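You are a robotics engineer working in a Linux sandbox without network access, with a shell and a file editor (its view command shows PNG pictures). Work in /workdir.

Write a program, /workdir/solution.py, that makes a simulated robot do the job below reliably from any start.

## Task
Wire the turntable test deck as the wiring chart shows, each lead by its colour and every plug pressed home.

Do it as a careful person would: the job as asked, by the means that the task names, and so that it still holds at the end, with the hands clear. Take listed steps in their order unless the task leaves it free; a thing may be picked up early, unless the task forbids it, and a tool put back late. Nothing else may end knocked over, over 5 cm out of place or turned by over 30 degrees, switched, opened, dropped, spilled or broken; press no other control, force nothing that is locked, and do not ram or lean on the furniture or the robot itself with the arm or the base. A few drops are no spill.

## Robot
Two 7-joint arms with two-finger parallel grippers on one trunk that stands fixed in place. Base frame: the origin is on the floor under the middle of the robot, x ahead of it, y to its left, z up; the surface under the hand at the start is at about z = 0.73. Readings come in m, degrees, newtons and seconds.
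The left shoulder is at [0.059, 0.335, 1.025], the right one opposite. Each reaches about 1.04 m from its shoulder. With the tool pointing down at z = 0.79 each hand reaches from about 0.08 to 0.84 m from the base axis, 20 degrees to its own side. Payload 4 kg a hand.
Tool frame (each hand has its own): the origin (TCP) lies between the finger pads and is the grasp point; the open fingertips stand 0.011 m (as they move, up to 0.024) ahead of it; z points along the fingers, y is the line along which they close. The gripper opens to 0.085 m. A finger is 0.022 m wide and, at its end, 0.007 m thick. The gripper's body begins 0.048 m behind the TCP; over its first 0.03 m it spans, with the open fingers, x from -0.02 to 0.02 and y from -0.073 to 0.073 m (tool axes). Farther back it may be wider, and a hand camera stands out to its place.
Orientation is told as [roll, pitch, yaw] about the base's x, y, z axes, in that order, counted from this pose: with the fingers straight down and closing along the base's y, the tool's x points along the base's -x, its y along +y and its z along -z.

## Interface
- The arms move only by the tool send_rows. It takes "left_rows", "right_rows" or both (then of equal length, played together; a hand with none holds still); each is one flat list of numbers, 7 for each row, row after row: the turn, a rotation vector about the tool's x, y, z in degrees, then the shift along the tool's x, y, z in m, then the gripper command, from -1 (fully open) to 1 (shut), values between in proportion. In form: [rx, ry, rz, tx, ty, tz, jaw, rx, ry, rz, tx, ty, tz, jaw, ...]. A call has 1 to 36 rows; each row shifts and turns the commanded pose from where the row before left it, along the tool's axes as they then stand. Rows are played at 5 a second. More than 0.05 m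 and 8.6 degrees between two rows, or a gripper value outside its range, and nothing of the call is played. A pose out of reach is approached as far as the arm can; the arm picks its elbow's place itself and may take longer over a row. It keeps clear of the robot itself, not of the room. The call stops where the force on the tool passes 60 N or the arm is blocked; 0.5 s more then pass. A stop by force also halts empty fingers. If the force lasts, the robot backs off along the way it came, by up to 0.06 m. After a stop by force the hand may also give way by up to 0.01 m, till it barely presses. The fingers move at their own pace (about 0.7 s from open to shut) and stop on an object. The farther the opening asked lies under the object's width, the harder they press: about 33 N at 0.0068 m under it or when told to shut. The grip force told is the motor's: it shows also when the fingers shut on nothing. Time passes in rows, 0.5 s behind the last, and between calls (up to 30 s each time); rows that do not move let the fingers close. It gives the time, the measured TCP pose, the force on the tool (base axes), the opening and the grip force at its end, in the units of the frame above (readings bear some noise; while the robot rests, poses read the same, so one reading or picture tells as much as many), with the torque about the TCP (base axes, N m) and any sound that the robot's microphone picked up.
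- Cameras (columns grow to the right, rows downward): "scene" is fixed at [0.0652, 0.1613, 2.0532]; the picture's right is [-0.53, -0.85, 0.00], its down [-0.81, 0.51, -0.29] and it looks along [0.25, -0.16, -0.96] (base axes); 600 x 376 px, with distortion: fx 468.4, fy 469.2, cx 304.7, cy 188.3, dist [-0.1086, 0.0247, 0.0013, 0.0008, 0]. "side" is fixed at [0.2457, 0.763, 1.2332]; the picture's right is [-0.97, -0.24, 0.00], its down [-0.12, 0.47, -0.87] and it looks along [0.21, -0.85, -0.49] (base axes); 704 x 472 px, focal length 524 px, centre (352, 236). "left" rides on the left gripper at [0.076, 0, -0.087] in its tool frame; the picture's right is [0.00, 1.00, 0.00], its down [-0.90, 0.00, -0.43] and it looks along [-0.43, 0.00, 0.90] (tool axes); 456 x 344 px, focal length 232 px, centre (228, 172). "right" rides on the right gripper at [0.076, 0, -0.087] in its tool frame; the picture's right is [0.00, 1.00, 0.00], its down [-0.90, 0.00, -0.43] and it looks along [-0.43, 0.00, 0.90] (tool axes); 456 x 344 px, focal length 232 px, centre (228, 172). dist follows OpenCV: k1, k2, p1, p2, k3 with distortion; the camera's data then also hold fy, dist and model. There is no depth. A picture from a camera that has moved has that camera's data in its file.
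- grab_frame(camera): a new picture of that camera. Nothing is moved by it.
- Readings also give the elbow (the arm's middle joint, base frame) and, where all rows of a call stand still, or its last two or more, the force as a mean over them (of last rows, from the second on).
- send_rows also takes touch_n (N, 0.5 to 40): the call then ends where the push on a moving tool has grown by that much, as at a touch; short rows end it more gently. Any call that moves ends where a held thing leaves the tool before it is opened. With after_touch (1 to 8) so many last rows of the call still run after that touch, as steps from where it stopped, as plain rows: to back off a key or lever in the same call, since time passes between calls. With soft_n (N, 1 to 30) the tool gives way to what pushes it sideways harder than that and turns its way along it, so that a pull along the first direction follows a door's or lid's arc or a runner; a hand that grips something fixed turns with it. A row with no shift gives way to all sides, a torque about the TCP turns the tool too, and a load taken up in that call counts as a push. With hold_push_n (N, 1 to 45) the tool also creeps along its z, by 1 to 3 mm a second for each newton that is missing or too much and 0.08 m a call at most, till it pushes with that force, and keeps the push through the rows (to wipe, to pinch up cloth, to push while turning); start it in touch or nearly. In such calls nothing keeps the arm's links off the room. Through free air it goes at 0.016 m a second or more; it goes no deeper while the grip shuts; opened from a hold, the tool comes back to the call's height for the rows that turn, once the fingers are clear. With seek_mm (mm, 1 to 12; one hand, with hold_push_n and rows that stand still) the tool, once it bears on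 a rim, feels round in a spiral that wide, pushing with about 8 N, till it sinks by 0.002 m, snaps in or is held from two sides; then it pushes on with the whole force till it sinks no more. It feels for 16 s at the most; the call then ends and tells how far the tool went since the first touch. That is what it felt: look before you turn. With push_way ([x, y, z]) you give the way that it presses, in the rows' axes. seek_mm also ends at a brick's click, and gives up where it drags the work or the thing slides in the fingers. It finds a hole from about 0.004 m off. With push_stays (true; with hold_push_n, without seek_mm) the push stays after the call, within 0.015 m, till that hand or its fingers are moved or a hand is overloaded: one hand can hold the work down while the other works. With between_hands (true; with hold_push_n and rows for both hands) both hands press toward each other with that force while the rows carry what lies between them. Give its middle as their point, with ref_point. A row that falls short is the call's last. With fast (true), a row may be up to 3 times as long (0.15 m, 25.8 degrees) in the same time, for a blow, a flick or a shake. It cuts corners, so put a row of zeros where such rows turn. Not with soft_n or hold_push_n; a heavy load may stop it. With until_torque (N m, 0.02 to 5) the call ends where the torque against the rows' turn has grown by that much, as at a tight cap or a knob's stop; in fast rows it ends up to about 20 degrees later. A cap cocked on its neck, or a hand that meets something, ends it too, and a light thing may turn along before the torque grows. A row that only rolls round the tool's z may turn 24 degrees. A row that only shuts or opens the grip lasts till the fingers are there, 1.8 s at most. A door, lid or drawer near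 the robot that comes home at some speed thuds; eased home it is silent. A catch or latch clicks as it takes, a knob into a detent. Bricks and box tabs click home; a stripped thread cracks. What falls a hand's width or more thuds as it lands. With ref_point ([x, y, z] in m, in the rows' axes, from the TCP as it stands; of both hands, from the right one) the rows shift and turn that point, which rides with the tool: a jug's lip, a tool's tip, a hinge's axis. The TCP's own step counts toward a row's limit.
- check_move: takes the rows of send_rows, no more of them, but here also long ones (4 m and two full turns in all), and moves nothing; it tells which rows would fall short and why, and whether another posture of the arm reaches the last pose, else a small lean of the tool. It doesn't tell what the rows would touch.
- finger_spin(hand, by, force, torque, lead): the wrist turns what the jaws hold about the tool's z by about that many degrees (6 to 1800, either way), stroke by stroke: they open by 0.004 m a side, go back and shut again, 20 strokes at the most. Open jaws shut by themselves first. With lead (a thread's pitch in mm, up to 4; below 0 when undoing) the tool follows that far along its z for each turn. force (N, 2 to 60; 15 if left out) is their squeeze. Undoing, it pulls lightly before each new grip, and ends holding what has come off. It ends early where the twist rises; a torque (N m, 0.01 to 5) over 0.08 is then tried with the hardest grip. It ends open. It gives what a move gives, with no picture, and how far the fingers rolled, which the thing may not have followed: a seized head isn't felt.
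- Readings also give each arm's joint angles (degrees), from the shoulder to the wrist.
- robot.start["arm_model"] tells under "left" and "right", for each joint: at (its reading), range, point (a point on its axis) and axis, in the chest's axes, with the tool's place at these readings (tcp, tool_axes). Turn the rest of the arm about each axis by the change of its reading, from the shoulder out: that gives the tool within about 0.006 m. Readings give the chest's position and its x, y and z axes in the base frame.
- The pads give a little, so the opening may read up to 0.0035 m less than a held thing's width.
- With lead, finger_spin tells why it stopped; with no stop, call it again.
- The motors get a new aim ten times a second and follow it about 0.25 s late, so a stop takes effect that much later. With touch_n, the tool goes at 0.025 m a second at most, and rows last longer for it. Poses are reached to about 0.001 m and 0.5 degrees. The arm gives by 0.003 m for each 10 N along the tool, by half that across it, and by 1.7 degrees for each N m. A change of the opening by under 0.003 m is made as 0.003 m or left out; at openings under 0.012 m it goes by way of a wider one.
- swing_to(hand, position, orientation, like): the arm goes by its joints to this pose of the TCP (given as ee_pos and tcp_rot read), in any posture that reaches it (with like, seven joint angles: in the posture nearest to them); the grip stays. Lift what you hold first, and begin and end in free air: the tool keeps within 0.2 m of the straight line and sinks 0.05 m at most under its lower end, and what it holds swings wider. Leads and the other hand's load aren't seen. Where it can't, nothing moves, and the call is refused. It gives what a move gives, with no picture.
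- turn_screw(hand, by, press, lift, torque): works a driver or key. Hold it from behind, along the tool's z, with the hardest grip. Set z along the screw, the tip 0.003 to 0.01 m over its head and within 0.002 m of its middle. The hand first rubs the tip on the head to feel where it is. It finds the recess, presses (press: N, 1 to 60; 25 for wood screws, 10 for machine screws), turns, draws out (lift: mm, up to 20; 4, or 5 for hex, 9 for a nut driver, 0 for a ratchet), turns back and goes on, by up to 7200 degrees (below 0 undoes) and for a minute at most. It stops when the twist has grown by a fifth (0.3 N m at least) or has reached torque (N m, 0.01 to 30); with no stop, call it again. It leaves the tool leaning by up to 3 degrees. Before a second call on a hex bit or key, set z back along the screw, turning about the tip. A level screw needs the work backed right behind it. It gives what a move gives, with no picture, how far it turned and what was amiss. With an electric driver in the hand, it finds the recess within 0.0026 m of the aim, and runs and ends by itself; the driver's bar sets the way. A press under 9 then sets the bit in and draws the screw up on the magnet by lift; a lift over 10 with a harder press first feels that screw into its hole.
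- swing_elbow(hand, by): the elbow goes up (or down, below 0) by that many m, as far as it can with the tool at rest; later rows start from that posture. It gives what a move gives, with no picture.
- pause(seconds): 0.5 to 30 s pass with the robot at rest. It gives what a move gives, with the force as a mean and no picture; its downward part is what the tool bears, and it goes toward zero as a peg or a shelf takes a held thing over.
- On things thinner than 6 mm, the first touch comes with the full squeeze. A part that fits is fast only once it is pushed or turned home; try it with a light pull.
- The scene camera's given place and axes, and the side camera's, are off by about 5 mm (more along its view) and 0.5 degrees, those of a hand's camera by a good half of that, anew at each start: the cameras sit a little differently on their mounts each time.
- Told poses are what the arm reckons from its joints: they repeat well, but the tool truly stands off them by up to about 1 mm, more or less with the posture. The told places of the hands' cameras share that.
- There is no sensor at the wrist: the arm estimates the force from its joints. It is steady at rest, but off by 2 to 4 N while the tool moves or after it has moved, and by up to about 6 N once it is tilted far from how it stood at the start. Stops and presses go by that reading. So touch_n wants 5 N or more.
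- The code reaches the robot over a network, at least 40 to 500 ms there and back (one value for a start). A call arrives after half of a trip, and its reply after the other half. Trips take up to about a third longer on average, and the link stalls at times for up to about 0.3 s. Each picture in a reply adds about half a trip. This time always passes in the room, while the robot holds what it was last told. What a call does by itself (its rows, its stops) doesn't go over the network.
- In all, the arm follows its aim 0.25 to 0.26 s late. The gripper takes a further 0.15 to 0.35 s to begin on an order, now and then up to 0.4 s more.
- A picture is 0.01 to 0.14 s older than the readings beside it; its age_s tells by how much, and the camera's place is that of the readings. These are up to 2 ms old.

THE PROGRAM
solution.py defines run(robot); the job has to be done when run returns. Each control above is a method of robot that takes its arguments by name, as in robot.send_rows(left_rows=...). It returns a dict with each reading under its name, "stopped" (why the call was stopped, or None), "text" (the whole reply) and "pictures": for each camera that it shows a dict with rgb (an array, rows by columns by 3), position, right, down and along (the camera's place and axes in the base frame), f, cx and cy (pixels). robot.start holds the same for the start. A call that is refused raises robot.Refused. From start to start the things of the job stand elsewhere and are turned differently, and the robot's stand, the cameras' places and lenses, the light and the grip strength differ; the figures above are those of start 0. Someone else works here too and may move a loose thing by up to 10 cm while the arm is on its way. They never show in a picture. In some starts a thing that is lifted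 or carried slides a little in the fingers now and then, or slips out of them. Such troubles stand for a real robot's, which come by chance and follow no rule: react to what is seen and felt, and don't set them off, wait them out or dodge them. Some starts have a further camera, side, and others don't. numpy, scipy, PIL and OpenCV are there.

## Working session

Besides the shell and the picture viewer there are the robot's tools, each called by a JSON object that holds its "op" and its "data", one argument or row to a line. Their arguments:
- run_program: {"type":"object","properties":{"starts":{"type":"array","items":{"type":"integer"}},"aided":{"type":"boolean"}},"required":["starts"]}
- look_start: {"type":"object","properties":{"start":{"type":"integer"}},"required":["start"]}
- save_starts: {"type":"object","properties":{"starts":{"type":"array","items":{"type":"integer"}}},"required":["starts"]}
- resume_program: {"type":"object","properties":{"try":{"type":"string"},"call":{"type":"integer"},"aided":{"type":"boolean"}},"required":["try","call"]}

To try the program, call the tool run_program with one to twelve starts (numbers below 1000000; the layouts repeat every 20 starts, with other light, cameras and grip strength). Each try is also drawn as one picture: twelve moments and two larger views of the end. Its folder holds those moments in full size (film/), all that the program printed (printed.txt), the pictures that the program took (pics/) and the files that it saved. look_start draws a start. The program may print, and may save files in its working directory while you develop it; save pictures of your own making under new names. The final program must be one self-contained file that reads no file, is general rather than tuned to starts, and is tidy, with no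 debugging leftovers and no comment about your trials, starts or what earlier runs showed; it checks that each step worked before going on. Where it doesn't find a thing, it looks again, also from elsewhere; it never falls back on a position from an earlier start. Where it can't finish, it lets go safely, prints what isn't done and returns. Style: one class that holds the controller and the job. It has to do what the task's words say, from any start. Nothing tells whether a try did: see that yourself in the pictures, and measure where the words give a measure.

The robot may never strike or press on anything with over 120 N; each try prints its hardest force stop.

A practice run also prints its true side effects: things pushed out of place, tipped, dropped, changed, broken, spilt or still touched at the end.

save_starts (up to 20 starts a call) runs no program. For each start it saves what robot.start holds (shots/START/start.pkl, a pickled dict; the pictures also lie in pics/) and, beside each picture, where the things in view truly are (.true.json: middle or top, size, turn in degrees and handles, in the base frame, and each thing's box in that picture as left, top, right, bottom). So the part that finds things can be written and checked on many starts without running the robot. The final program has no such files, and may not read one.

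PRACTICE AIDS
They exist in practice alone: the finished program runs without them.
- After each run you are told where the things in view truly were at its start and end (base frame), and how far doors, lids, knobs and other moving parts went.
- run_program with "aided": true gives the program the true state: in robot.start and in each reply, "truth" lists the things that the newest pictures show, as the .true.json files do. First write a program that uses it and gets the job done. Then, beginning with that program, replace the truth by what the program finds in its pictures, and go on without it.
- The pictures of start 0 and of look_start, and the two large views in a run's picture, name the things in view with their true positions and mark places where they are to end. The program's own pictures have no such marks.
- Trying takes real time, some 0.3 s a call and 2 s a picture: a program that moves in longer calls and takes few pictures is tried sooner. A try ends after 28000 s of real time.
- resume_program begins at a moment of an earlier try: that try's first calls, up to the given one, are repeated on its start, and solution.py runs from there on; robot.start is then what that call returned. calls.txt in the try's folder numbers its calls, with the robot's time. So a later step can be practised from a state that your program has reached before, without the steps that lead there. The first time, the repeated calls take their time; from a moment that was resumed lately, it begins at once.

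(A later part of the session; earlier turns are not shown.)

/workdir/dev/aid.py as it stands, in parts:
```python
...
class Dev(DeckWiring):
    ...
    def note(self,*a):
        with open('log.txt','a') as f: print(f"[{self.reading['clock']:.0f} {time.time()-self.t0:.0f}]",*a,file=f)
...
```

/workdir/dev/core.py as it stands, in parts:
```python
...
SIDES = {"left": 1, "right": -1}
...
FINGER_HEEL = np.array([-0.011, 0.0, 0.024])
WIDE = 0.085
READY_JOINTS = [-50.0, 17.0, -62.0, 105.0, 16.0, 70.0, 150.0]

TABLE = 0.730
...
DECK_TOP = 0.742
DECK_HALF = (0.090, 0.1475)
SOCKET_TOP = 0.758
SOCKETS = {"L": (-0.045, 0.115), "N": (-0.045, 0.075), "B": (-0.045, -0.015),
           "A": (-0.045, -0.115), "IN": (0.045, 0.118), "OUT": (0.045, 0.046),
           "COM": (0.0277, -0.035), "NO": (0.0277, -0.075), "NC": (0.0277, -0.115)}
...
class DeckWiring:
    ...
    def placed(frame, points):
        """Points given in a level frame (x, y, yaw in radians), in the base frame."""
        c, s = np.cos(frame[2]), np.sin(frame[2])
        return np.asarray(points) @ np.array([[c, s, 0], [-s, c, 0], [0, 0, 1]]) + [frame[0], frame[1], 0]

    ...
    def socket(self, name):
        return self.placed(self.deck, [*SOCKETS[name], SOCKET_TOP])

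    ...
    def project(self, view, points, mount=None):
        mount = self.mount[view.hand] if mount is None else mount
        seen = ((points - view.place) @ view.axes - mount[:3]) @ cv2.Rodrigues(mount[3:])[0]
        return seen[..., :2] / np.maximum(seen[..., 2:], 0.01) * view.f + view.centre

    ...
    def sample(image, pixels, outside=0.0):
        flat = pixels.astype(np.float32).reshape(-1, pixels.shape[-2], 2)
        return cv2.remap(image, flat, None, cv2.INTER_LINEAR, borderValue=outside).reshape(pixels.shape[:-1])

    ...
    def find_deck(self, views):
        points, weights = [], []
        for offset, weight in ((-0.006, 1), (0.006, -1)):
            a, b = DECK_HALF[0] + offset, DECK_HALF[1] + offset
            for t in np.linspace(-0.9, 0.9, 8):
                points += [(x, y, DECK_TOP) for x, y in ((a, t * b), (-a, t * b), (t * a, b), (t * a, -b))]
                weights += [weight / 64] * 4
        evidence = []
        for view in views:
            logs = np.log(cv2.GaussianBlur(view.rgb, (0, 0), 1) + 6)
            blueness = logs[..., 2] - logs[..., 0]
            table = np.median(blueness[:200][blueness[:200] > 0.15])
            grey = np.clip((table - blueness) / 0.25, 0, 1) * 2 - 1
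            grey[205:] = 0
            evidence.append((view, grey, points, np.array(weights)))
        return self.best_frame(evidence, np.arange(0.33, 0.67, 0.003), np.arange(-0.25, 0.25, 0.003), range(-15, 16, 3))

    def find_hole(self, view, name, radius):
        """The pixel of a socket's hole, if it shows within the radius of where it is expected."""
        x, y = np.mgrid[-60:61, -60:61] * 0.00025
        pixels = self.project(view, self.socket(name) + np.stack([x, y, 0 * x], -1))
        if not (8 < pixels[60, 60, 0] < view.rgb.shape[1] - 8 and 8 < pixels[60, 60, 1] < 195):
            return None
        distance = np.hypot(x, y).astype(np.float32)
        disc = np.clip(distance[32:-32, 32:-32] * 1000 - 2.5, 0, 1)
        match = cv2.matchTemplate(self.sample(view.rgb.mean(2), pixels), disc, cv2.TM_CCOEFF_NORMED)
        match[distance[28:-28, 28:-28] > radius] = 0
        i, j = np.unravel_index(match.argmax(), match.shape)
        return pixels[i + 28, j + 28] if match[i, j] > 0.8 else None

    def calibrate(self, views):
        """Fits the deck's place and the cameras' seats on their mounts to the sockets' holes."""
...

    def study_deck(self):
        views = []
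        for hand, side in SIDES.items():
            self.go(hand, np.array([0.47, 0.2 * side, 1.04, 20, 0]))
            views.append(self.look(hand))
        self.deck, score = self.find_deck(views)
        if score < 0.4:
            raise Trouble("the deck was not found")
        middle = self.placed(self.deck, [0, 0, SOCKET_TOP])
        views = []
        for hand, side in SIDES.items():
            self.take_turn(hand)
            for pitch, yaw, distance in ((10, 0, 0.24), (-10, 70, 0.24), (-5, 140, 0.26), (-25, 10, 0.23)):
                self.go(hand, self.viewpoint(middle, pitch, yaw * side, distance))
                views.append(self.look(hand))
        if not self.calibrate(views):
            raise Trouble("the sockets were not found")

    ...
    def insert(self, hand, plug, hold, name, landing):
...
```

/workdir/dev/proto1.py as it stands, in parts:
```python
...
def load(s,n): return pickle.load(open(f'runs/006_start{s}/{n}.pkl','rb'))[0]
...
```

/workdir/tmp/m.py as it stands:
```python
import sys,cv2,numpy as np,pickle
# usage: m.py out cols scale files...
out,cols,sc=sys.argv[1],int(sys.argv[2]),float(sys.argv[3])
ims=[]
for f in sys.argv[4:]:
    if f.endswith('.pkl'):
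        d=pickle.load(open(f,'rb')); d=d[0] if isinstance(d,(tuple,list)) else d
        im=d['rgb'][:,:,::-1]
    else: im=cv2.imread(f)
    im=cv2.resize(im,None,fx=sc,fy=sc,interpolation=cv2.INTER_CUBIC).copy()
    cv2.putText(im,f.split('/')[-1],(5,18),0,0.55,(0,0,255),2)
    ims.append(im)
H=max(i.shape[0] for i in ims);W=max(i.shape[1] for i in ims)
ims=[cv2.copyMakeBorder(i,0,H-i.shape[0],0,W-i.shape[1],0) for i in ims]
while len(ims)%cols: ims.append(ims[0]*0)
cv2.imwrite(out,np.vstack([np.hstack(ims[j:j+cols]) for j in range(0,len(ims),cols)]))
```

View /workdir/tmp/a.png

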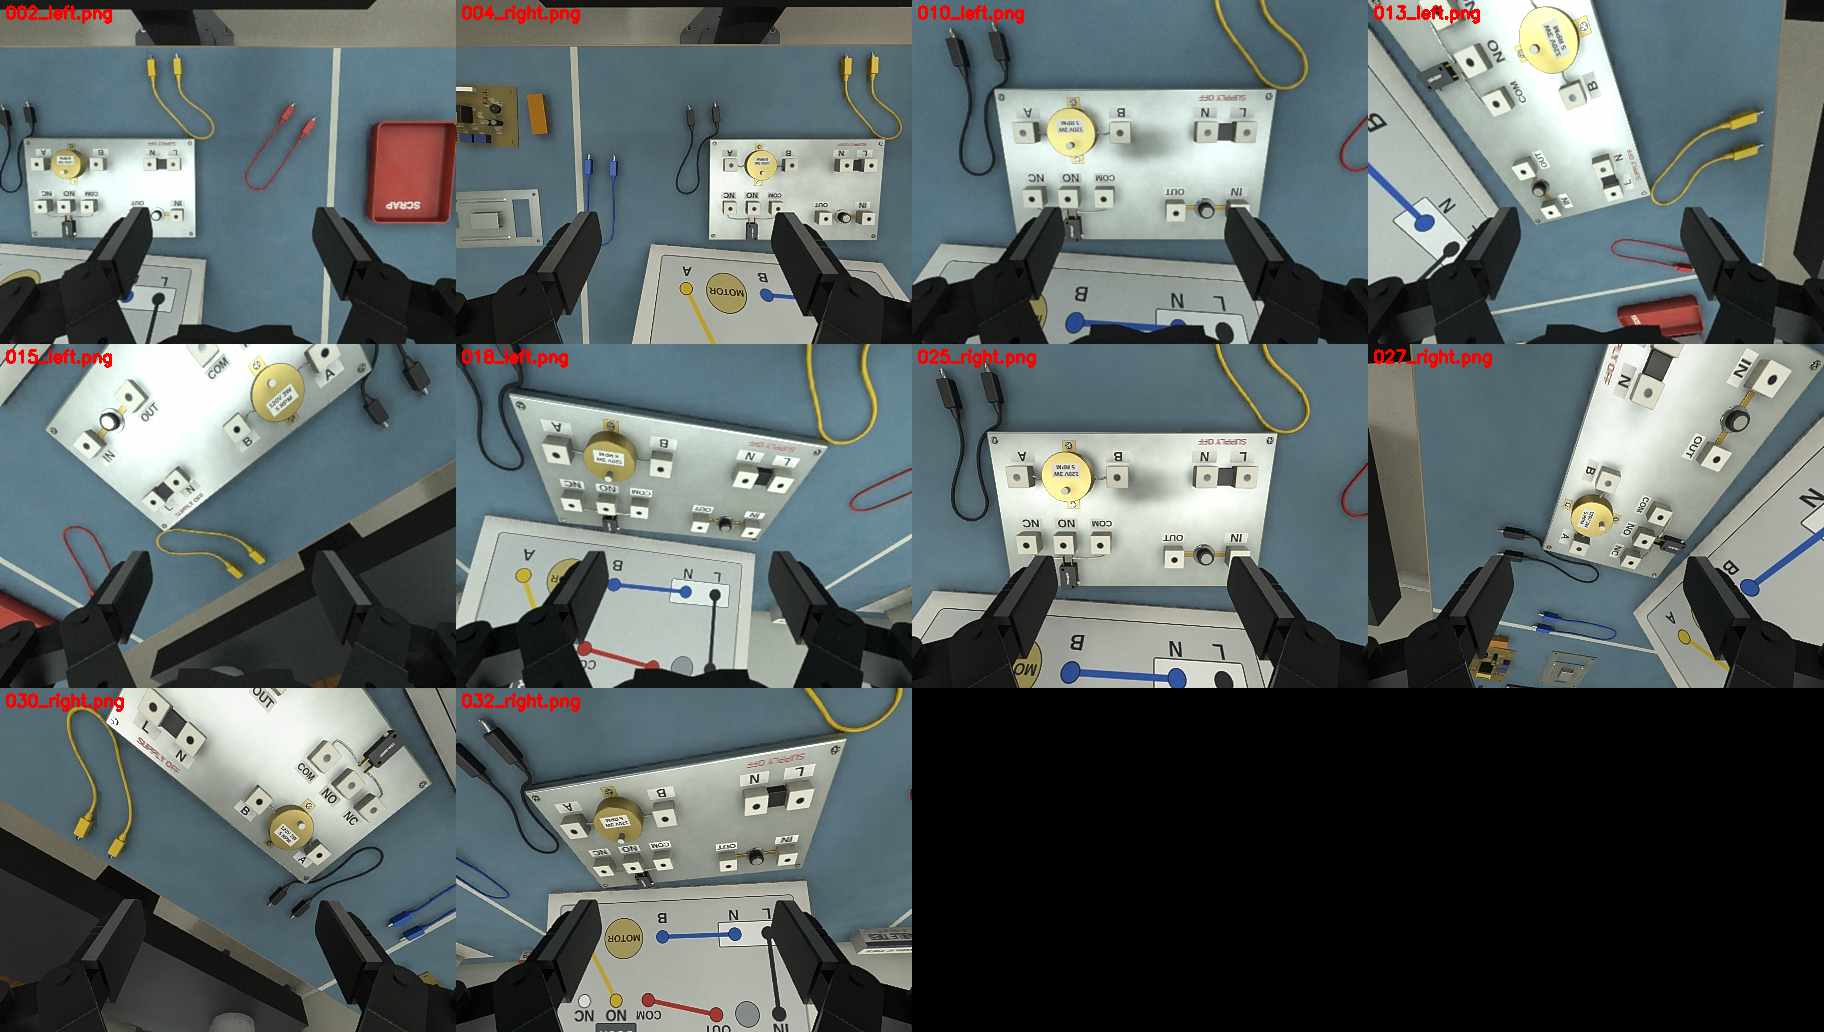

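```bash
cd /workdir && cat > tmp/off.py <<'E'
import sys,json,glob,pickle,numpy as np,cv2
sys.path.insert(0,'dev')
from types import SimpleNamespace
class Fake:
    class Refused(Exception): pass
    def __init__(s,n=0): s.start=pickle.load(open(f'shots/{n}/start.pkl','rb'))
def view(f):
    p=json.load(open(f.replace('.png','.json')));rgb=cv2.imread(f)[:,:,::-1]
    return mk(dict(p,rgb=rgb),'left' if 'left' in f else 'right')
def mk(p,hand):
    u,_,v=np.linalg.svd(np.array([p['right'],p['down'],p['along']]).T)
    return SimpleNamespace(hand=hand,rgb=np.asarray(p['rgb'],np.float32),axes=u@v,place=np.array(p['position']),f=p['f'],centre=np.array([p['cx'],p['cy']])-.5)
E
cat > tmp/t1.py <<'E'
from off import *
from core import *
w=DeckWiring(Fake())
F=sorted(glob.glob('runs/007_start0/pics/*.png'))[4:]
V=[view(f) for f in F]
w.deck,sc=w.find_deck(V[:2]);print(w.deck,sc)
for v in V[2:]:
    print(v.hand,[n for n in SOCKETS if w.find_hole(v,n,0.008) is not None])
print(w.calibrate(V[2:]),w.deck,w.mount)
E
PYTHONPATH=tmp python tmp/t1.py; cat runs/007_start0/printed.txt; cat shots/0/pics/*scene.true.json | head -c 1500
```

```text
Traceback (most recent call last):
  File "solution.py", line 769, in run
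    Dev(robot).work()
    ~~~~~~~~~~~~~~~^^
  File "solution.py", line 692, in work
    self.study_deck()
    ~~~~~~~~~~~~~~~^^
  File "solution.py", line 448, in study_deck
    raise Trouble("the sockets were not found")
<run_path>.Trouble: the sockets were not found
{"time_s": 0.0, "things": [{"name": "black lead", "centre": [0.45, -0.186, 0.733], "corners": [[0.394, -0.189, 0.736], [0.498, -0.214, 0.732], [0.504, -0.189, 0.732], [0.389, -0.146, 0.736]], "top_z": 0.736, "box": [325, 140, 346, 180]}, {"name": "black plug", "centre": [0.364, -0.149, 0.736], "size": [0.012, 0.012, 0.036], "yaw": -83.0, "tilt": 90, "foot_top_z": [0.73, 0.742], "box": [334, 180, 345, 192]}, {"name": "black plug", "centre": [0.369, -0.193, 0.736], "size": [0.012, 0.012, 0.036], "yaw": -83.0, "tilt": 90, "foot_top_z": [0.73, 0.742], "box": [345, 171, 356, 183]}, {"name": "red lead", "centre": [0.45, 0.271, 0.733], "corners": [[0.383, 0.289, 0.736], [0.482, 0.23, 0.732], [0.5, 0.257, 0.732], [0.407, 0.326, 0.736]], "top_z": 0.736, "box": [191, 216, 212, 258]}, {"name": "red plug", "centre": [0.386, 0.34, 0.736], "size": [0.012, 0.012, 0.036], "yaw": -124.0, "tilt": 90, "foot_top_z": [0.73, 0.742], "box": [188, 257, 194, 273]}, {"name": "red plug", "centre": [0.362, 0.303, 0.736], "size": [0.012, 0.012, 0.036], "yaw": -124.0, "tilt": 90, "foot_top_z": [0.73, 0.742], "box": [203, 258, 209, 274]}, {"name": "yellow lead", "centre": [0.364, 0.123, 0.733], "corners": [[0.31, 0.112, 0.736], [0.312, 0.069, 0.736], [0.409, 0.15, 0.732], [0.395, 0.171, 0.732]], "top_z": 0.736, "box": [240, 224, 286, 248]}, {"name": "yellow plug", "centre": [0.284, 0.111, 0.736], "size": [0.012, 0.012, 0.036], "yaw": -88.0, "tilt": 90, "foot_top_z": [0.73, 0.742], "box": [272, 248, 282, 26Traceback (most recent call last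):
  File "/workdir/tmp/t1.py", line 1, in <module>
    from off import *
  File "/workdir/tmp/off.py", line 1, in <module>
    import sys,json,glob,pickle,numpy as np,cv2
ModuleNotFoundError: No module named 'cv2'
```

```bash
cd /workdir && echo $PYTHONPATH; python tmp/t1.py
```

```text
[ 0.435 -0.001  0.   ] 0.8039155741273606
left ['NO']
left []
left []
left []
right []
right []
right []
right []
False [ 0.435 -0.001  0.   ] {'left': array([0., 0., 0., 0., 0., 0.]), 'right': array([0., 0., 0., 0., 0., 0.])}
```

```bash
cd /workdir && python - <<'E'
s=open('dev/core.py').read()
a=s.index("    def find_hole(self");b=s.index("    def study_deck")
s=s[:a]+'''    def find_holes(self, view, radius):
        """The pixels of the sockets' holes, which may all lie that far from where they are expected."""
        x, y = np.mgrid[-140:141, -140:141] * 0.00025
        disc = np.clip(np.hypot(x, y)[112:-112, 112:-112] * 1000 - 2.5, 0, 1).astype(np.float32)
        grey = view.rgb.mean(2)
        pixels, matches = {}, {}
        for name in SOCKETS:
            patch = self.project(view, self.socket(name) + np.stack([x, y, 0 * x], -1))
            match = cv2.matchTemplate(self.sample(grey, patch, 128.0), disc, cv2.TM_CCOEFF_NORMED)
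            pixels[name] = u, v = np.moveaxis(patch[28:-28, 28:-28], -1, 0)
            matches[name] = match * ((u > 8) & (u < grey.shape[1] - 8) & (v > 8) & (v < FREE_ROWS))
        x, y = x[28:-28, 28:-28], y[28:-28, 28:-28]
        agreement = sum(cv2.dilate(np.maximum(match - 0.6, 0), np.ones((13, 13))) for match in matches.values())
        common = np.argmax(cv2.GaussianBlur(agreement, (0, 0), 3) * (np.hypot(x, y) < radius))
        near = np.hypot(x - x.flat[common], y - y.flat[common]) < 0.004
        best = {name: np.argmax(match * near) for name, match in matches.items()}
        return {name: np.array([axis.flat[i] for axis in pixels[name]])
                for name, i in best.items() if matches[name].flat[i] > 0.8}

    def calibrate(self, views):
        """Fits the deck's place and the cameras' seats on their mounts to the sockets' holes."""
        doubt = np.tile(np.repeat([0.003, 0.005], 3), 2)
        for radius in (0.026, 0.002):
            found = [(view, self.find_holes(view, radius)) for view in views]
            sights = [(view, name, pixel) for view, holes in found if len(holes) > 2 for name, pixel in holes.items()]
            if min(sum(view.hand == hand for view, _, _ in sights) for hand in SIDES) < 10:
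                return False

            def misfit(x):
                mounts = dict(zip(SIDES, x[3:].reshape(2, 6)))
                errors = [self.project(view, self.placed(x, [*SOCKETS[name], SOCKET_TOP]), mounts[view.hand]) - pixel
                          for view, name, pixel in sights]
                return np.r_[np.ravel(errors) / 0.5, x[3:] / doubt]

            fit = least_squares(misfit, np.concatenate([self.deck, *self.mount.values()]), loss="soft_l1", x_scale=0.001)
            self.deck, self.mount = fit.x[:3], dict(zip(SIDES, fit.x[3:].reshape(2, 6)))
        self.note("calibrated", len(sights), np.median(np.abs(fit.fun)), self.deck)
        return np.median(np.abs(fit.fun)) < 2

'''+s[b:]
s=s.replace("WIDE = 0.085\n","WIDE = 0.085\nFREE_ROWS = 198\n")
open('dev/core.py','w').write(s)
E
cat > tmp/t1.py <<'E'
from off import *
from core import *
import time
DeckWiring.note=lambda s,*a: print(*a)
w=DeckWiring(Fake())
F=sorted(glob.glob('runs/007_start0/pics/*.png'))[4:]
V=[view(f) for f in F]
t=time.time()
w.deck,sc=w.find_deck(V[:2]);print(w.deck,sc,time.time()-t)
for v in V[2:]:
    print(v.hand,list(w.find_holes(v,0.026)))
print(w.calibrate(V[2:]),w.deck,w.mount,time.time()-t)
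for s in range(12):
    w=DeckWiring(Fake())
    L=lambda h,n: mk(pickle.load(open(f'runs/006_start{s}/{h}_{n}.pkl','rb'))[0],h)
    w.deck,sc=w.find_deck([L(h,'survey') for h in SIDES]);print(s,w.deck,round(sc,2),end=' ')
    w.calibrate([L(h,f'c{i}') for h in SIDES for i in range(4)])
E
python tmp/t1.py
```

```text
[ 0.435 -0.001  0.   ] 0.8039155741273606 1.525054693222046
left ['NC']
left ['COM']
left ['COM']
left ['NC']
right ['COM']
right ['COM']
right ['NC']
right ['NC']
False [ 0.435 -0.001  0.   ] {'left': array([0., 0., 0., 0., 0., 0.]), 'right': array([0., 0., 0., 0., 0., 0.])} 2.3461902141571045
0 [ 0.498 -0.004  0.   ] 0.83 calibrated 62 0.32310043052285664 [ 0.49912806 -0.00971226  0.00277722]
1 [ 0.495 -0.058  0.   ] 0.88 calibrated 57 0.32029990995854973 [ 0.49838542 -0.0602587   0.00237881]
2 [0.447 0.041 0.   ] 1.5 calibrated 54 0.3485995005326572 [0.44860986 0.04075051 0.00341459]
3 [ 0.447 -0.007  0.   ] 1.39 calibrated 57 0.4567699575073334 [ 0.44933078 -0.01004016  0.00649231]
4 [0.495 0.089 0.   ] 0.71 calibrated 53 0.4879650229655078 [0.49913013 0.09029078 0.00354588]
5 [0.45  0.038 0.   ] 1.5 calibrated 59 0.40865168419367137 [0.44925259 0.03999334 0.00142471]
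6 [0.501 0.038 0.   ] 0.77 calibrated 61 0.5847328930032063 [0.49888009 0.03986294 0.00211823]
7 [ 0.447 -0.01   0.   ] 1.49 calibrated 58 0.48647225759660273 [ 4.49212356e-01 -1.00450564e-02 -1.60558346e-04]
8 [ 0.45  -0.004  0.   ] 1.45 calibrated 63 0.7194948620347077 [ 0.44875685 -0.00979883 -0.00417548]
9 [ 0.447 -0.013  0.   ] 1.38 calibrated 58 0.5073611586303599 [ 0.44829073 -0.00999595 -0.00056165]
10 [ 0.546 -0.061  0.   ] 0.76 calibrated 49 0.2474214461108204 [ 0.54903919 -0.06051447 -0.00107545]
11 [ 0.45  -0.058  0.   ] 1.22 calibrated 56 0.4986348631774149 [ 0.44973685 -0.06008498  0.00428175]
```

```bash
cd /workdir && python - <<'E'
s=open('dev/core.py').read()
s=s.replace('''                weights += [weight / 64] * 4
''','''                weights += [weight / 128] * 4
        inside = [(a * DECK_HALF[0], b * DECK_HALF[1], DECK_TOP)
                  for a in np.linspace(-0.8, 0.8, 5) for b in np.linspace(-0.85, 0.85, 6)]
        points, weights = points + inside, weights + [0.5 / len(inside)] * len(inside)
''')
s=s.replace("            grey[205:] = 0\n","            grey[FREE_ROWS:] = 0\n")
s=s.replace("[0.47, 0.2 * side, 1.04, 20, 0]","[0.47, 0.2 * side, 1.06, 10, 0]")
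open('dev/core.py','w').write(s)
E
python tmp/t1.py | cut -c1-110 | grep -v "^left\|^right"; cat dev/core.py dev/aid.py > solution.py
```

```text
[ 0.498 -0.004  0.   ] 0.9647070259111987 2.385878324508667
calibrated 55 0.2841877528407082 [ 0.49903749 -0.00979923 -0.00130633]
True [ 0.49903749 -0.00979923 -0.00130633] {'left': array([-0.00075942,  0.0006165 , -0.00035354, -0.00092338,
       -0.00025754]), 'right': array([-0.00091667, -0.00016002,  0.00697923, -0.00154857, -0.00391478,
       -0.00146061])} 3.8910253047943115
0 [ 0.495 -0.004  0.   ] 1.15 calibrated 62 0.32310042512969517 [ 0.49912806 -0.00971226  0.00277722]
1 [ 0.495 -0.058  0.   ] 1.19 calibrated 57 0.32029990995854973 [ 0.49838542 -0.0602587   0.00237881]
2 [0.447 0.041 0.   ] 1.66 calibrated 54 0.3485995005326572 [0.44860986 0.04075051 0.00341459]
3 [ 0.447 -0.007  0.   ] 1.63 calibrated 57 0.4567699575073334 [ 0.44933078 -0.01004016  0.00649231]
4 [0.495 0.089 0.   ] 1.05 calibrated 53 0.4879650229655078 [0.49913013 0.09029078 0.00354588]
5 [0.447 0.038 0.   ] 1.64 calibrated 59 0.40865167972143013 [0.44925259 0.03999334 0.00142471]
6 [0.495 0.038 0.   ] 1.06 calibrated 61 0.5847327773055611 [0.49888009 0.03986294 0.00211823]
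7 [ 0.444 -0.01   0.   ] 1.64 calibrated 58 0.4864722704036524 [ 4.49212356e-01 -1.00450564e-02 -1.60558008e-0
8 [ 0.447 -0.004  0.   ] 1.62 calibrated 63 0.7194947246060508 [ 0.44875684 -0.00979883 -0.00417548]
9 [ 0.447 -0.013  0.   ] 1.6 calibrated 58 0.5073611586303599 [ 0.44829073 -0.00999595 -0.00056165]
10 [ 0.546 -0.061  0.   ] 0.75 calibrated 49 0.2474214461108204 [ 0.54903919 -0.06051447 -0.00107545]
11 [ 0.447 -0.058  0.   ] 1.53 calibrated 56 0.49863483641377115 [ 0.44973685 -0.06008498  0.00428175]
```

{"op": "run_program", "data": {
  "starts": [0],
  "aided": true
}}

```text
start 0: the program ran to its end; ended at 560 s after 331 calls; force stops 0; side effects: none; picture: runs/008_start0/film.png
truly, at the start (base frame, m): black lead middle [0.45, -0.186, 0.733]; black plug middle [0.364, -0.149, 0.736], turned -83.0 degrees; black plug middle [0.369, -0.193, 0.736], turned -83.0 degrees; red lead middle [0.45, 0.271, 0.733]; red plug middle [0.386, 0.34, 0.736], turned -124.0 degrees; red plug middle [0.362, 0.303, 0.736], turned -124.0 degrees; yellow lead middle [0.364, 0.123, 0.733]; yellow plug middle [0.284, 0.111, 0.736], turned -88.0 degrees; yellow plug middle [0.286, 0.067, 0.736], turned -88.0 degrees; blue lead middle [0.546, -0.353, 0.733]; blue plug middle [0.456, -0.325, 0.736], turned -94.0 degrees; blue plug middle [0.454, -0.369, 0.736], turned -94.0 degrees; wiring chart middle [0.711, -0.06, 0.863], turned -95.0 degrees; display lens middle [0.369, -0.45, 0.737], turned -85.0 degrees; scrap tray middle [0.469, 0.515, 0.742], turned -90.0 degrees
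truly, at the end (base frame, m): black lead middle [0.565, 0.113, 0.766]; black plug middle [0.468, 0.148, 0.741], turned -74.0 degrees; black plug middle [0.543, 0.108, 0.767], turned -90.0 degrees; red lead middle [0.571, -0.006, 0.827]; red plug middle [0.527, -0.045, 0.767], turned -93.0 degrees; red plug middle [0.544, 0.036, 0.767], turned -74.0 degrees; yellow lead middle [0.479, -0.021, 0.773]; yellow plug middle [0.527, -0.085, 0.767], turned -59.0 degrees; yellow plug middle [0.402, -0.066, 0.737], turned -180.0 degrees; blue lead middle [0.514, 0.056, 0.784]; blue plug middle [0.453, 0.065, 0.767], turned -90.0 degrees; blue plug middle [0.446, -0.002, 0.752], turned -54.0 degrees; display lens middle [0.369, -0.45, 0.737], turned -85.0 degrees; scrap tray middle [0.469, 0.515, 0.742], turned -90.0 degrees; circuit board middle [0.369, -0.585, 0.742], turned -92.0 degrees; backing plate middle [0.554, -0.555, 0.736], turned -88.0 degrees
black lead, socket L: no black plug can be taken
black lead, socket L: no black plug can be taken
black lead, socket L: no black plug can be taken
yellow lead, socket A: the fingers are 0.0 mm apart, so they hold no plug squarely
yellow lead, socket A: the left hand fell short
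yellow lead, socket A: the left hand fell short
blue lead, socket B: no blue plug can be taken
blue lead, socket B: no blue plug can be taken
blue lead, socket B: no blue plug can be taken
seated {'OUT': 'red', 'COM': 'red', 'IN': 'black', 'NO': 'yellow', 'N': 'blue'}
```

```bash
cd /workdir/runs/008_start0 && cut -c1-330 log.txt; cd /workdir; python tmp/m.py tmp/a.png 4 0.7 runs/008_start0/m*.jpg
```

```text
[46 30] calibrated 64 0.3193507964874691 [ 4.99136283e-01 -9.67214925e-03  2.93952798e-04]
[65 42] plan red OUT left [  0.366   0.3     0.736   0.    -34.   ] 58 0.028 15 1.79 [-0.34202014  0.93969262  0.        ]
[70 46] confirm [0. 0. 0. 0. 0.]
[76 49] moment 4 picked [('red', [0.386, 0.34, 0.736], -124.0, 90), ('red', [0.362, 0.303, 0.736], -124.0, 90)]
[76 50] insert left OUT 15 namespace(slant=np.float64(58.29867109803505), middle=array([-0.00034249,  0.        ,  0.02529394]))
[91 68] moment 5 over [('red', [0.526, 0.202, 0.739], -146.0, 86), ('red', [0.545, 0.037, 0.781], -75.0, 0)]
[99 77] press OUT True [ 0.2  0.5 -1.4] -4.301364556639747 stopped in row 3 (left hand): it sank and bears again, or is held from two sides; the commanded pose is now the measured one snap [-0.0029, -0.001, -0.0101]
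[110 84] moment 7 left [('red', [0.525, 0.201, 0.739], -146.0, 85), ('red', [0.543, 0.036, 0.767], -74.0, 2)]
[122 92] plan red COM right [  0.528   0.197   0.739   5.    -56.   ] 52 0.028 0 2.77 None
[128 96] confirm [0. 0. 0. 0. 0.]
[134 100] moment 11 picked [('red', [0.526, 0.203, 0.737], -142.0, 90), ('red', [0.543, 0.036, 0.767], -74.0, 2)]
[134 101] insert right COM 0 namespace(slant=np.float64(52.00121787303398), middle=array([-0.00159294, -0.        ,  0.02727214]))
[144 114] moment 12 over [('red', [0.532, -0.046, 0.78], -97.0, 6), ('red', [0.544, 0.036, 0.767], -74.0, 2)]
[154 128] press COM True [0.8 0.1 1.7] -10.598817781640832 stopped in row 3 (right hand): it sank and bears again, or is held from two sides; the commanded pose is now the measured one snap [-0.0067, 0.0007, -0.0168]
[174 139] moment 14 left [('red', [0.527, -0.045, 0.767], -93.0, 0), ('red', [0.544, 0.036, 0.767], -74.0, 2)]
[186 148] plan black IN right [ 0.374 -0.192  0.736  0.     7.   ] 58 0.028 -15 1.59 [-0.8660254  0.5        0.       ]
[191 151] confirm [0. 0. 0. 0. 0.]
[197 155] moment 18 picked [('bla', [0.364, -0.149, 0.736], -83.0, 90), ('bla', [0.369, -0.193, 0.736], -83.0, 90)]
[197 156] insert right IN 0 namespace(slant=np.float64(58.20003908280502), middle=array([-0.00191813, -0.        ,  0.02375401]))
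[211 173] moment 19 over [('bla', [0.468, 0.152, 0.739], -10.0, 98), ('bla', [0.543, 0.109, 0.781], -90.0, 1)]
[218 186] press IN True [ 1.2 -0.  -0.1] -5.399995672370764 stopped in row 3 (right hand): it sank and bears again, or is held from two sides; the commanded pose is now the measured one snap [-0.0012, -0.0011, -0.01]
[231 194] moment 21 left [('bla', [0.468, 0.148, 0.741], -74.0, 98), ('bla', [0.543, 0.108, 0.767], -90.0, 3)]
[242 201] TROUBLE black L no black plug can be taken
[254 208] TROUBLE black L no black plug can be taken
[265 215] TROUBLE black L no black plug can be taken
[278 224] plan yellow NO left [0.289 0.111 0.736 0.    2.   ] 52 0.028 30 4.11 [-0.64278761 -0.76604444  0.        ]
[284 227] confirm [0. 0. 0. 0. 0.]
[290 231] moment 31 picked [('yel', [0.284, 0.11, 0.736], -88.0, 90), ('yel', [0.286, 0.067, 0.736], -88.0, 90)]
[290 232] insert left NO 30 namespace(slant=np.float64(52.10000000000001), middle=array([-0.00137873,  0.        ,  0.02566655]))
[303 253] moment 32 over [('yel', [0.529, -0.086, 0.782], -60.0, 1), ('yel', [0.392, -0.095, 0.739], 140.0, 82)]
[310 260] press NO True [-0.1  0.3 -1. ] -4.499999999999986 stopped in row 3 (left hand): it sank and bears again, or is held from two sides; the commanded pose is now the measured one snap [-0.0036, -0.001, -0.0106]
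[320 266] moment 34 left [('yel', [0.527, -0.085, 0.767], -59.0, 2), ('yel', [0.391, -0.095, 0.74], 138.0, 82)]
[332 274] plan yellow A left [ 3.88e-01 -9.90e-02  7.41e-01  8.00e+00  2.28e+02] 45 0.028 15 2.87 None
[342 280] confirm [0. 0. 0. 0. 0.]
[367 294] moment 38 left [('yel', [0.527, -0.085, 0.767], -59.0, 2), ('yel', [0.394, -0.091, 0.739], 155.0, 83)]
[367 294] TROUBLE yellow A the fingers are 0.0 mm apart, so they hold no plug squarely
[379 302] plan yellow A left [ 3.92e-01 -9.50e-02  7.40e-01  7.00e+00  2.45e+02] 45 0.018 15 3.37 None
[412 320] moment 41 left [('yel', [0.527, -0.085, 0.767], -59.0, 2), ('yel', [0.394, -0.091, 0.739], 155.0, 83)]
[412 320] TROUBLE yellow A the left hand fell short
[424 328] plan yellow A left [ 3.92e-01 -9.50e-02  7.40e-01  7.00e+00  2.45e+02] 45 0.018 15 3.37 None
[457 349] moment 44 left [('yel', [0.527, -0.085, 0.767], -59.0, 2), ('yel', [0.394, -0.091, 0.739], 155.0, 83)]
[457 349] TROUBLE yellow A the left hand fell short
[467 357] plan blue N right [ 0.461 -0.325  0.736  0.    -4.   ] 58 0.028 0 2.12 [-0.76604444  0.64278761  0.        ]
[471 360] confirm [0. 0. 0. 0. 0.]
[478 365] moment 48 picked [('blu', [0.456, -0.326, 0.736], -94.0, 90), ('blu', [0.454, -0.369, 0.736], -94.0, 90)]
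[478 366] insert right N 0 namespace(slant=np.float64(58.3), middle=array([-0.00081176,  0.        ,  0.02488619]))
[493 393] moment 49 over [('blu', [0.455, 0.064, 0.781], -90.0, 0), ('blu', [0.447, -0.003, 0.753], -24.0, 68)]
[500 404] press N True [ 0.7  0.1 -0.1] -3.4001457084912445 stopped in row 3 (right hand): it sank and bears again, or is held from two sides; the commanded pose is now the measured one snap [-0.0025, 0.0004, -0.0094]
[522 416] moment 51 left [('blu', [0.453, 0.065, 0.767], -90.0, 2), ('blu', [0.446, -0.002, 0.752], -54.0, 82)]
[534 425] TROUBLE blue B no blue plug can be taken
[547 434] TROUBLE blue B no blue plug can be taken
[559 443] TROUBLE blue B no blue plug can be taken
```

View /workdir/tmp/a.png

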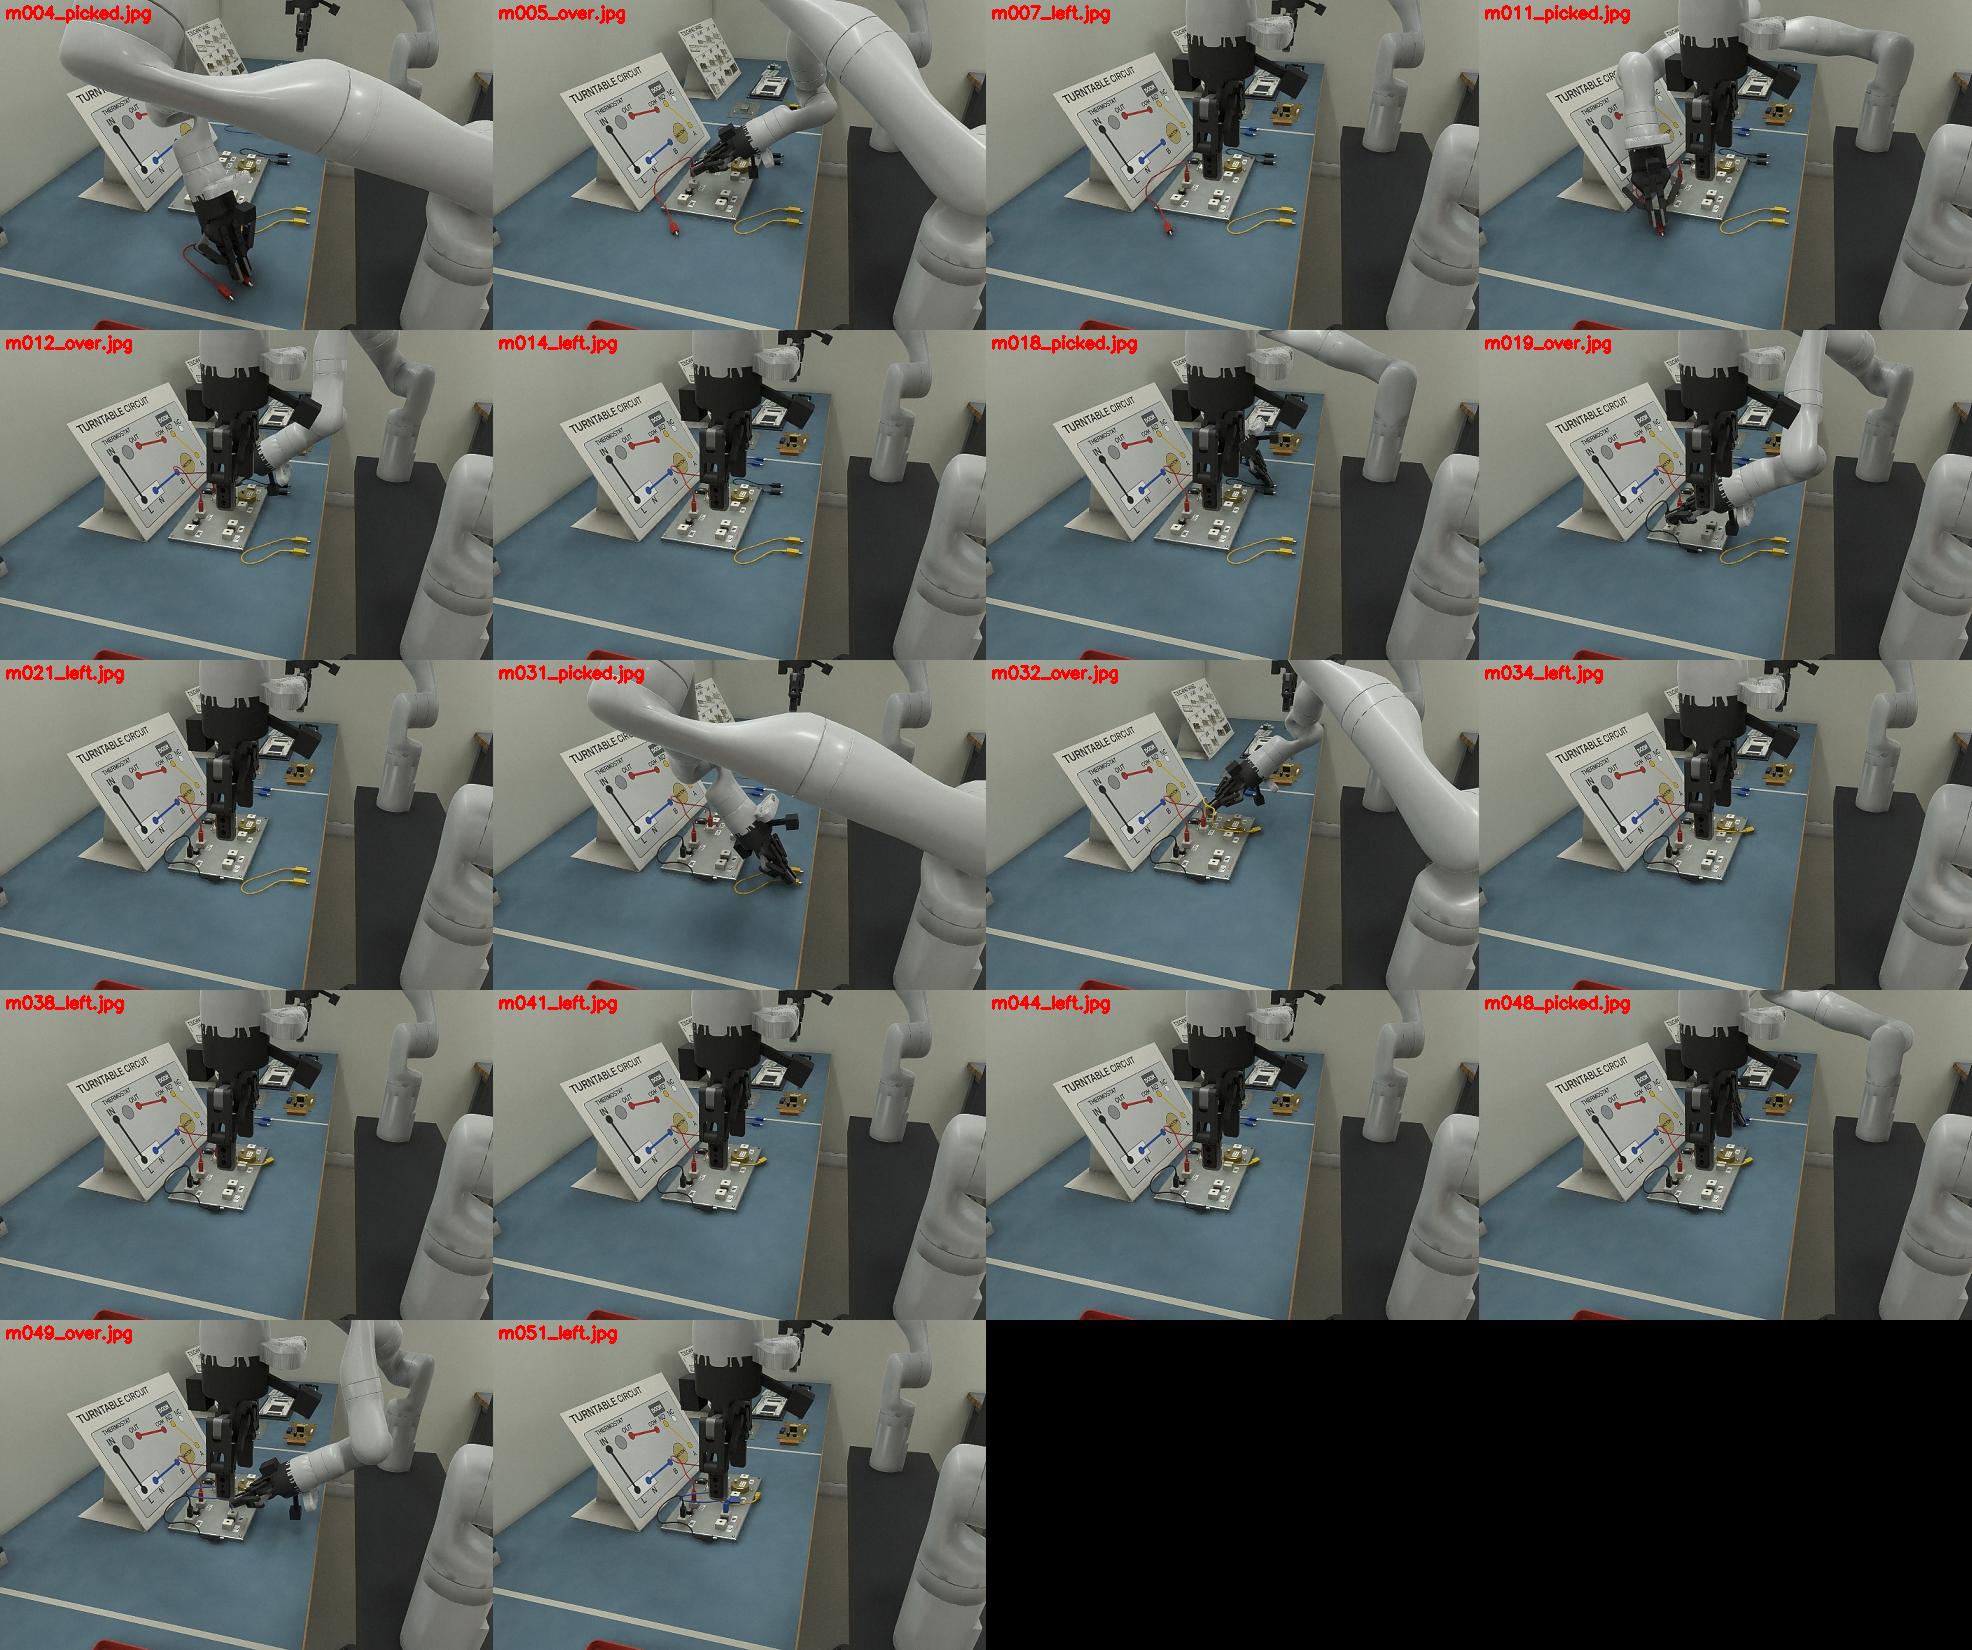

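```bash
cd /workdir; ls runs/008_start0/v*.pkl | xargs -n1 basename | tr '\n' ' '; python tmp/m.py tmp/a.png 4 1 runs/008_start0/v0{03,06,10,13,17,20,22,33,35,37,50,52}_*.pkl
```

```text
v001_close.pkl v002_close.pkl v003_hover.pkl v006_over.pkl v008_close.pkl v009_close.pkl v010_hover.pkl v013_over.pkl v015_close.pkl v016_close.pkl v017_hover.pkl v020_over.pkl v022_close.pkl v023_close.pkl v024_close.pkl v025_close.pkl v026_close.pkl v027_close.pkl v028_close.pkl v029_close.pkl v030_hover.pkl v033_over.pkl v035_close.pkl v036_close.pkl v037_hover.pkl v039_close.pkl v040_close.pkl v042_close.pkl v043_close.pkl v045_close.pkl v046_close.pkl v047_hover.pkl v050_over.pkl v052_close.pkl v053_close.pkl v054_close.pkl v055_close.pkl v056_close.pkl v057_close.pkl 
```

View /workdir/tmp/a.png

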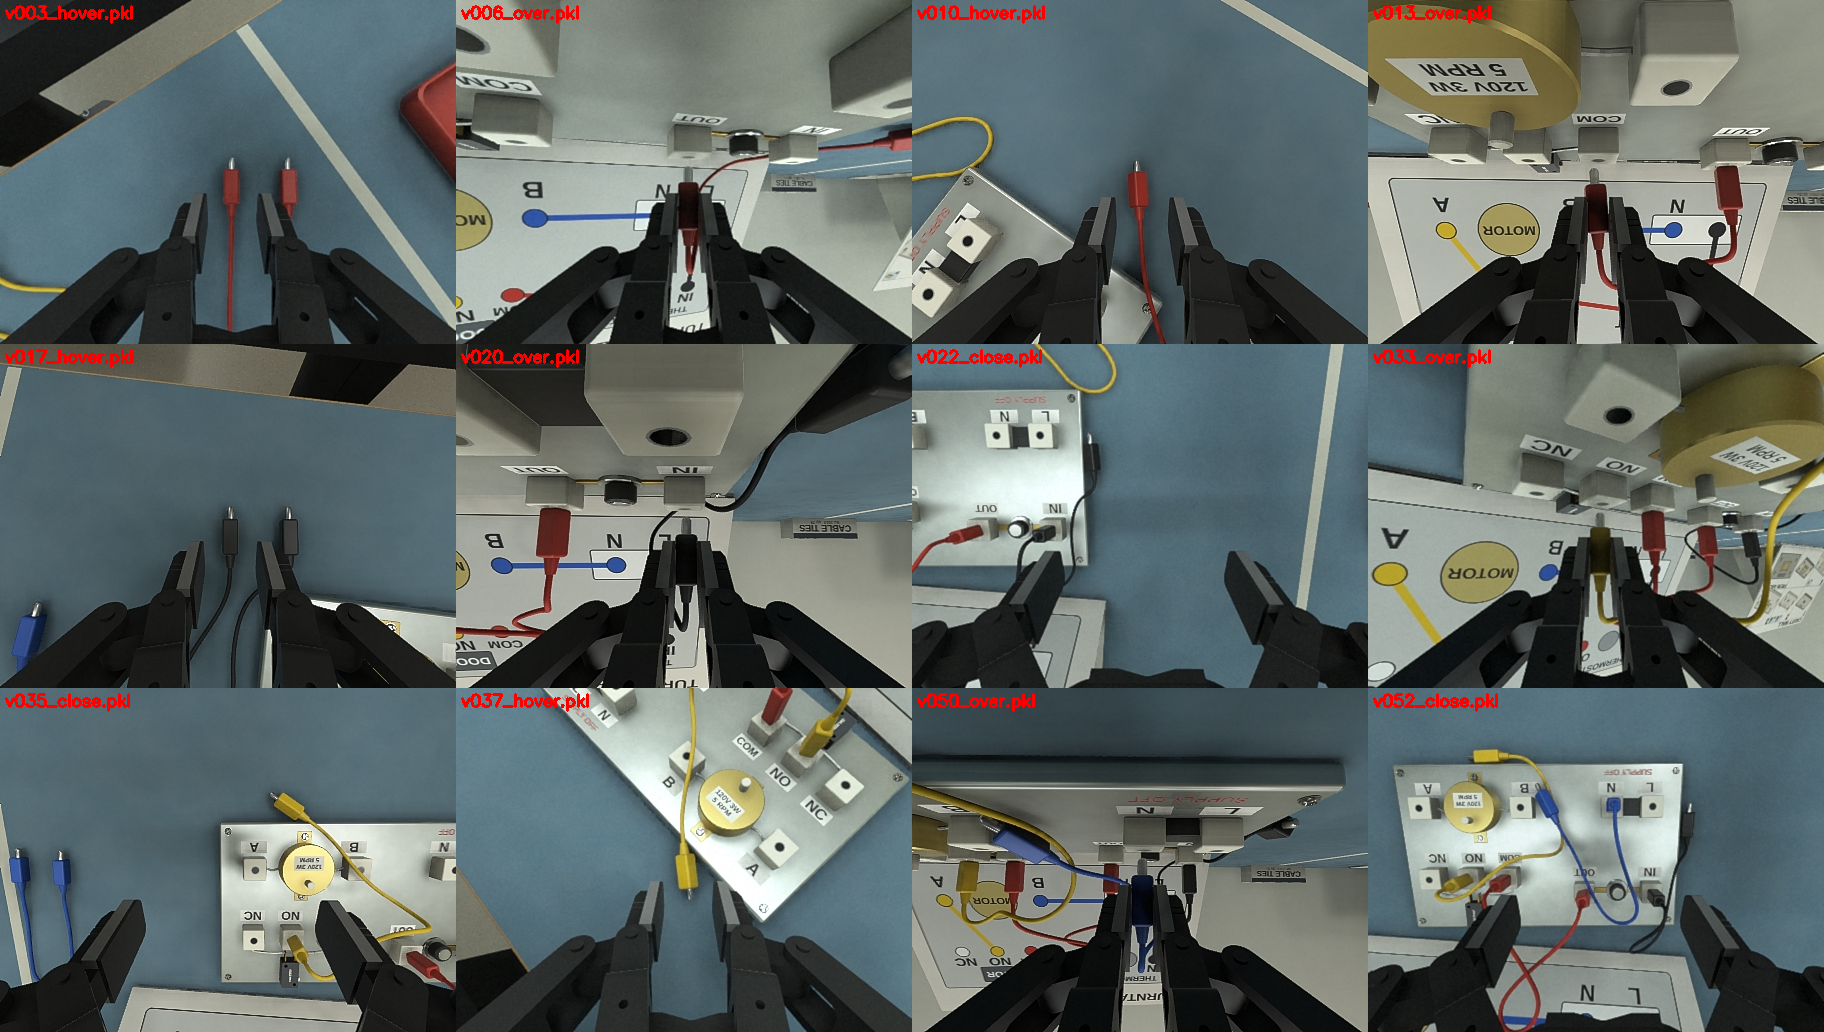

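```bash
cd /workdir; cat > tmp/t2.py <<'E'
from off import *
from core import *
w=DeckWiring(Fake())
rows=[]
for col in ('black','blue','yellow','red'):
    ims=[]
    for s in range(12):
        best=None
        for h in SIDES:
            for n in ('top','c0','c1','c2','c3','survey'):
                p,r,T=pickle.load(open(f'runs/006_start{s}/{h}_{n}.pkl','rb'))
                v=mk(p,h)
                for t in T:
                    if t['name']==col+' plug':
                        uv=w.project(v,np.array(t['centre']));d=np.linalg.norm(v.place-t['centre'])
                        if 36<uv[0]<420 and 36<uv[1]<180 and (best is None or d<best[0]): best=(d,v,uv)
        if best is None: ims.append(np.zeros((160,160,3),'u1'));continue
        d,v,uv=best;u,vv=np.rint(uv).astype(int)
        ims.append(cv2.resize(v.rgb[vv-32:vv+32,u-32:u+32,::-1].astype('u1'),(160,160),interpolation=cv2.INTER_CUBIC))
    rows.append(np.hstack(ims))
ims=[]
for n in ('003','010','017','030','037','047'):
    d=pickle.load(open(glob.glob(f'runs/008_start0/v{n}*')[0],'rb'))[0]
    ims.append(cv2.resize(d['rgb'][150:240,185:275,::-1],(320,320),interpolation=cv2.INTER_CUBIC))
cv2.imwrite('tmp/a.png',np.vstack(rows+[np.hstack(ims)]))
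for s in range(20):
    T=json.load(open(glob.glob(f'shots/{s}/pics/*scene.true.json')[0]))['things']
    print(s,[(t['name'][:3],t['centre'][2],t['tilt']) for t in T if t['name'].endswith('plug') and (t['centre'][2]>0.7365 or t['tilt']!=90)],[(t['name'][:3],t['top_z']) for t in T if t['name'].endswith('lead') and t['top_z']>0.737])
E
python tmp/t2.py
```

```text
0 [] []
1 [] []
2 [] [('bla', 0.746)]
3 [] [('yel', 0.744)]
4 [] []
5 [] [('bla', 0.746), ('yel', 0.748)]
6 [] []
7 [('bla', 0.736, 87)] [('bla', 0.738), ('yel', 0.762)]
8 [] [('bla', 0.75)]
9 [] []
10 [] []
11 [] []
12 [] []
13 [] []
14 [] [('yel', 0.752)]
15 [] []
16 [] []
17 [] []
18 [] []
19 [] []
```

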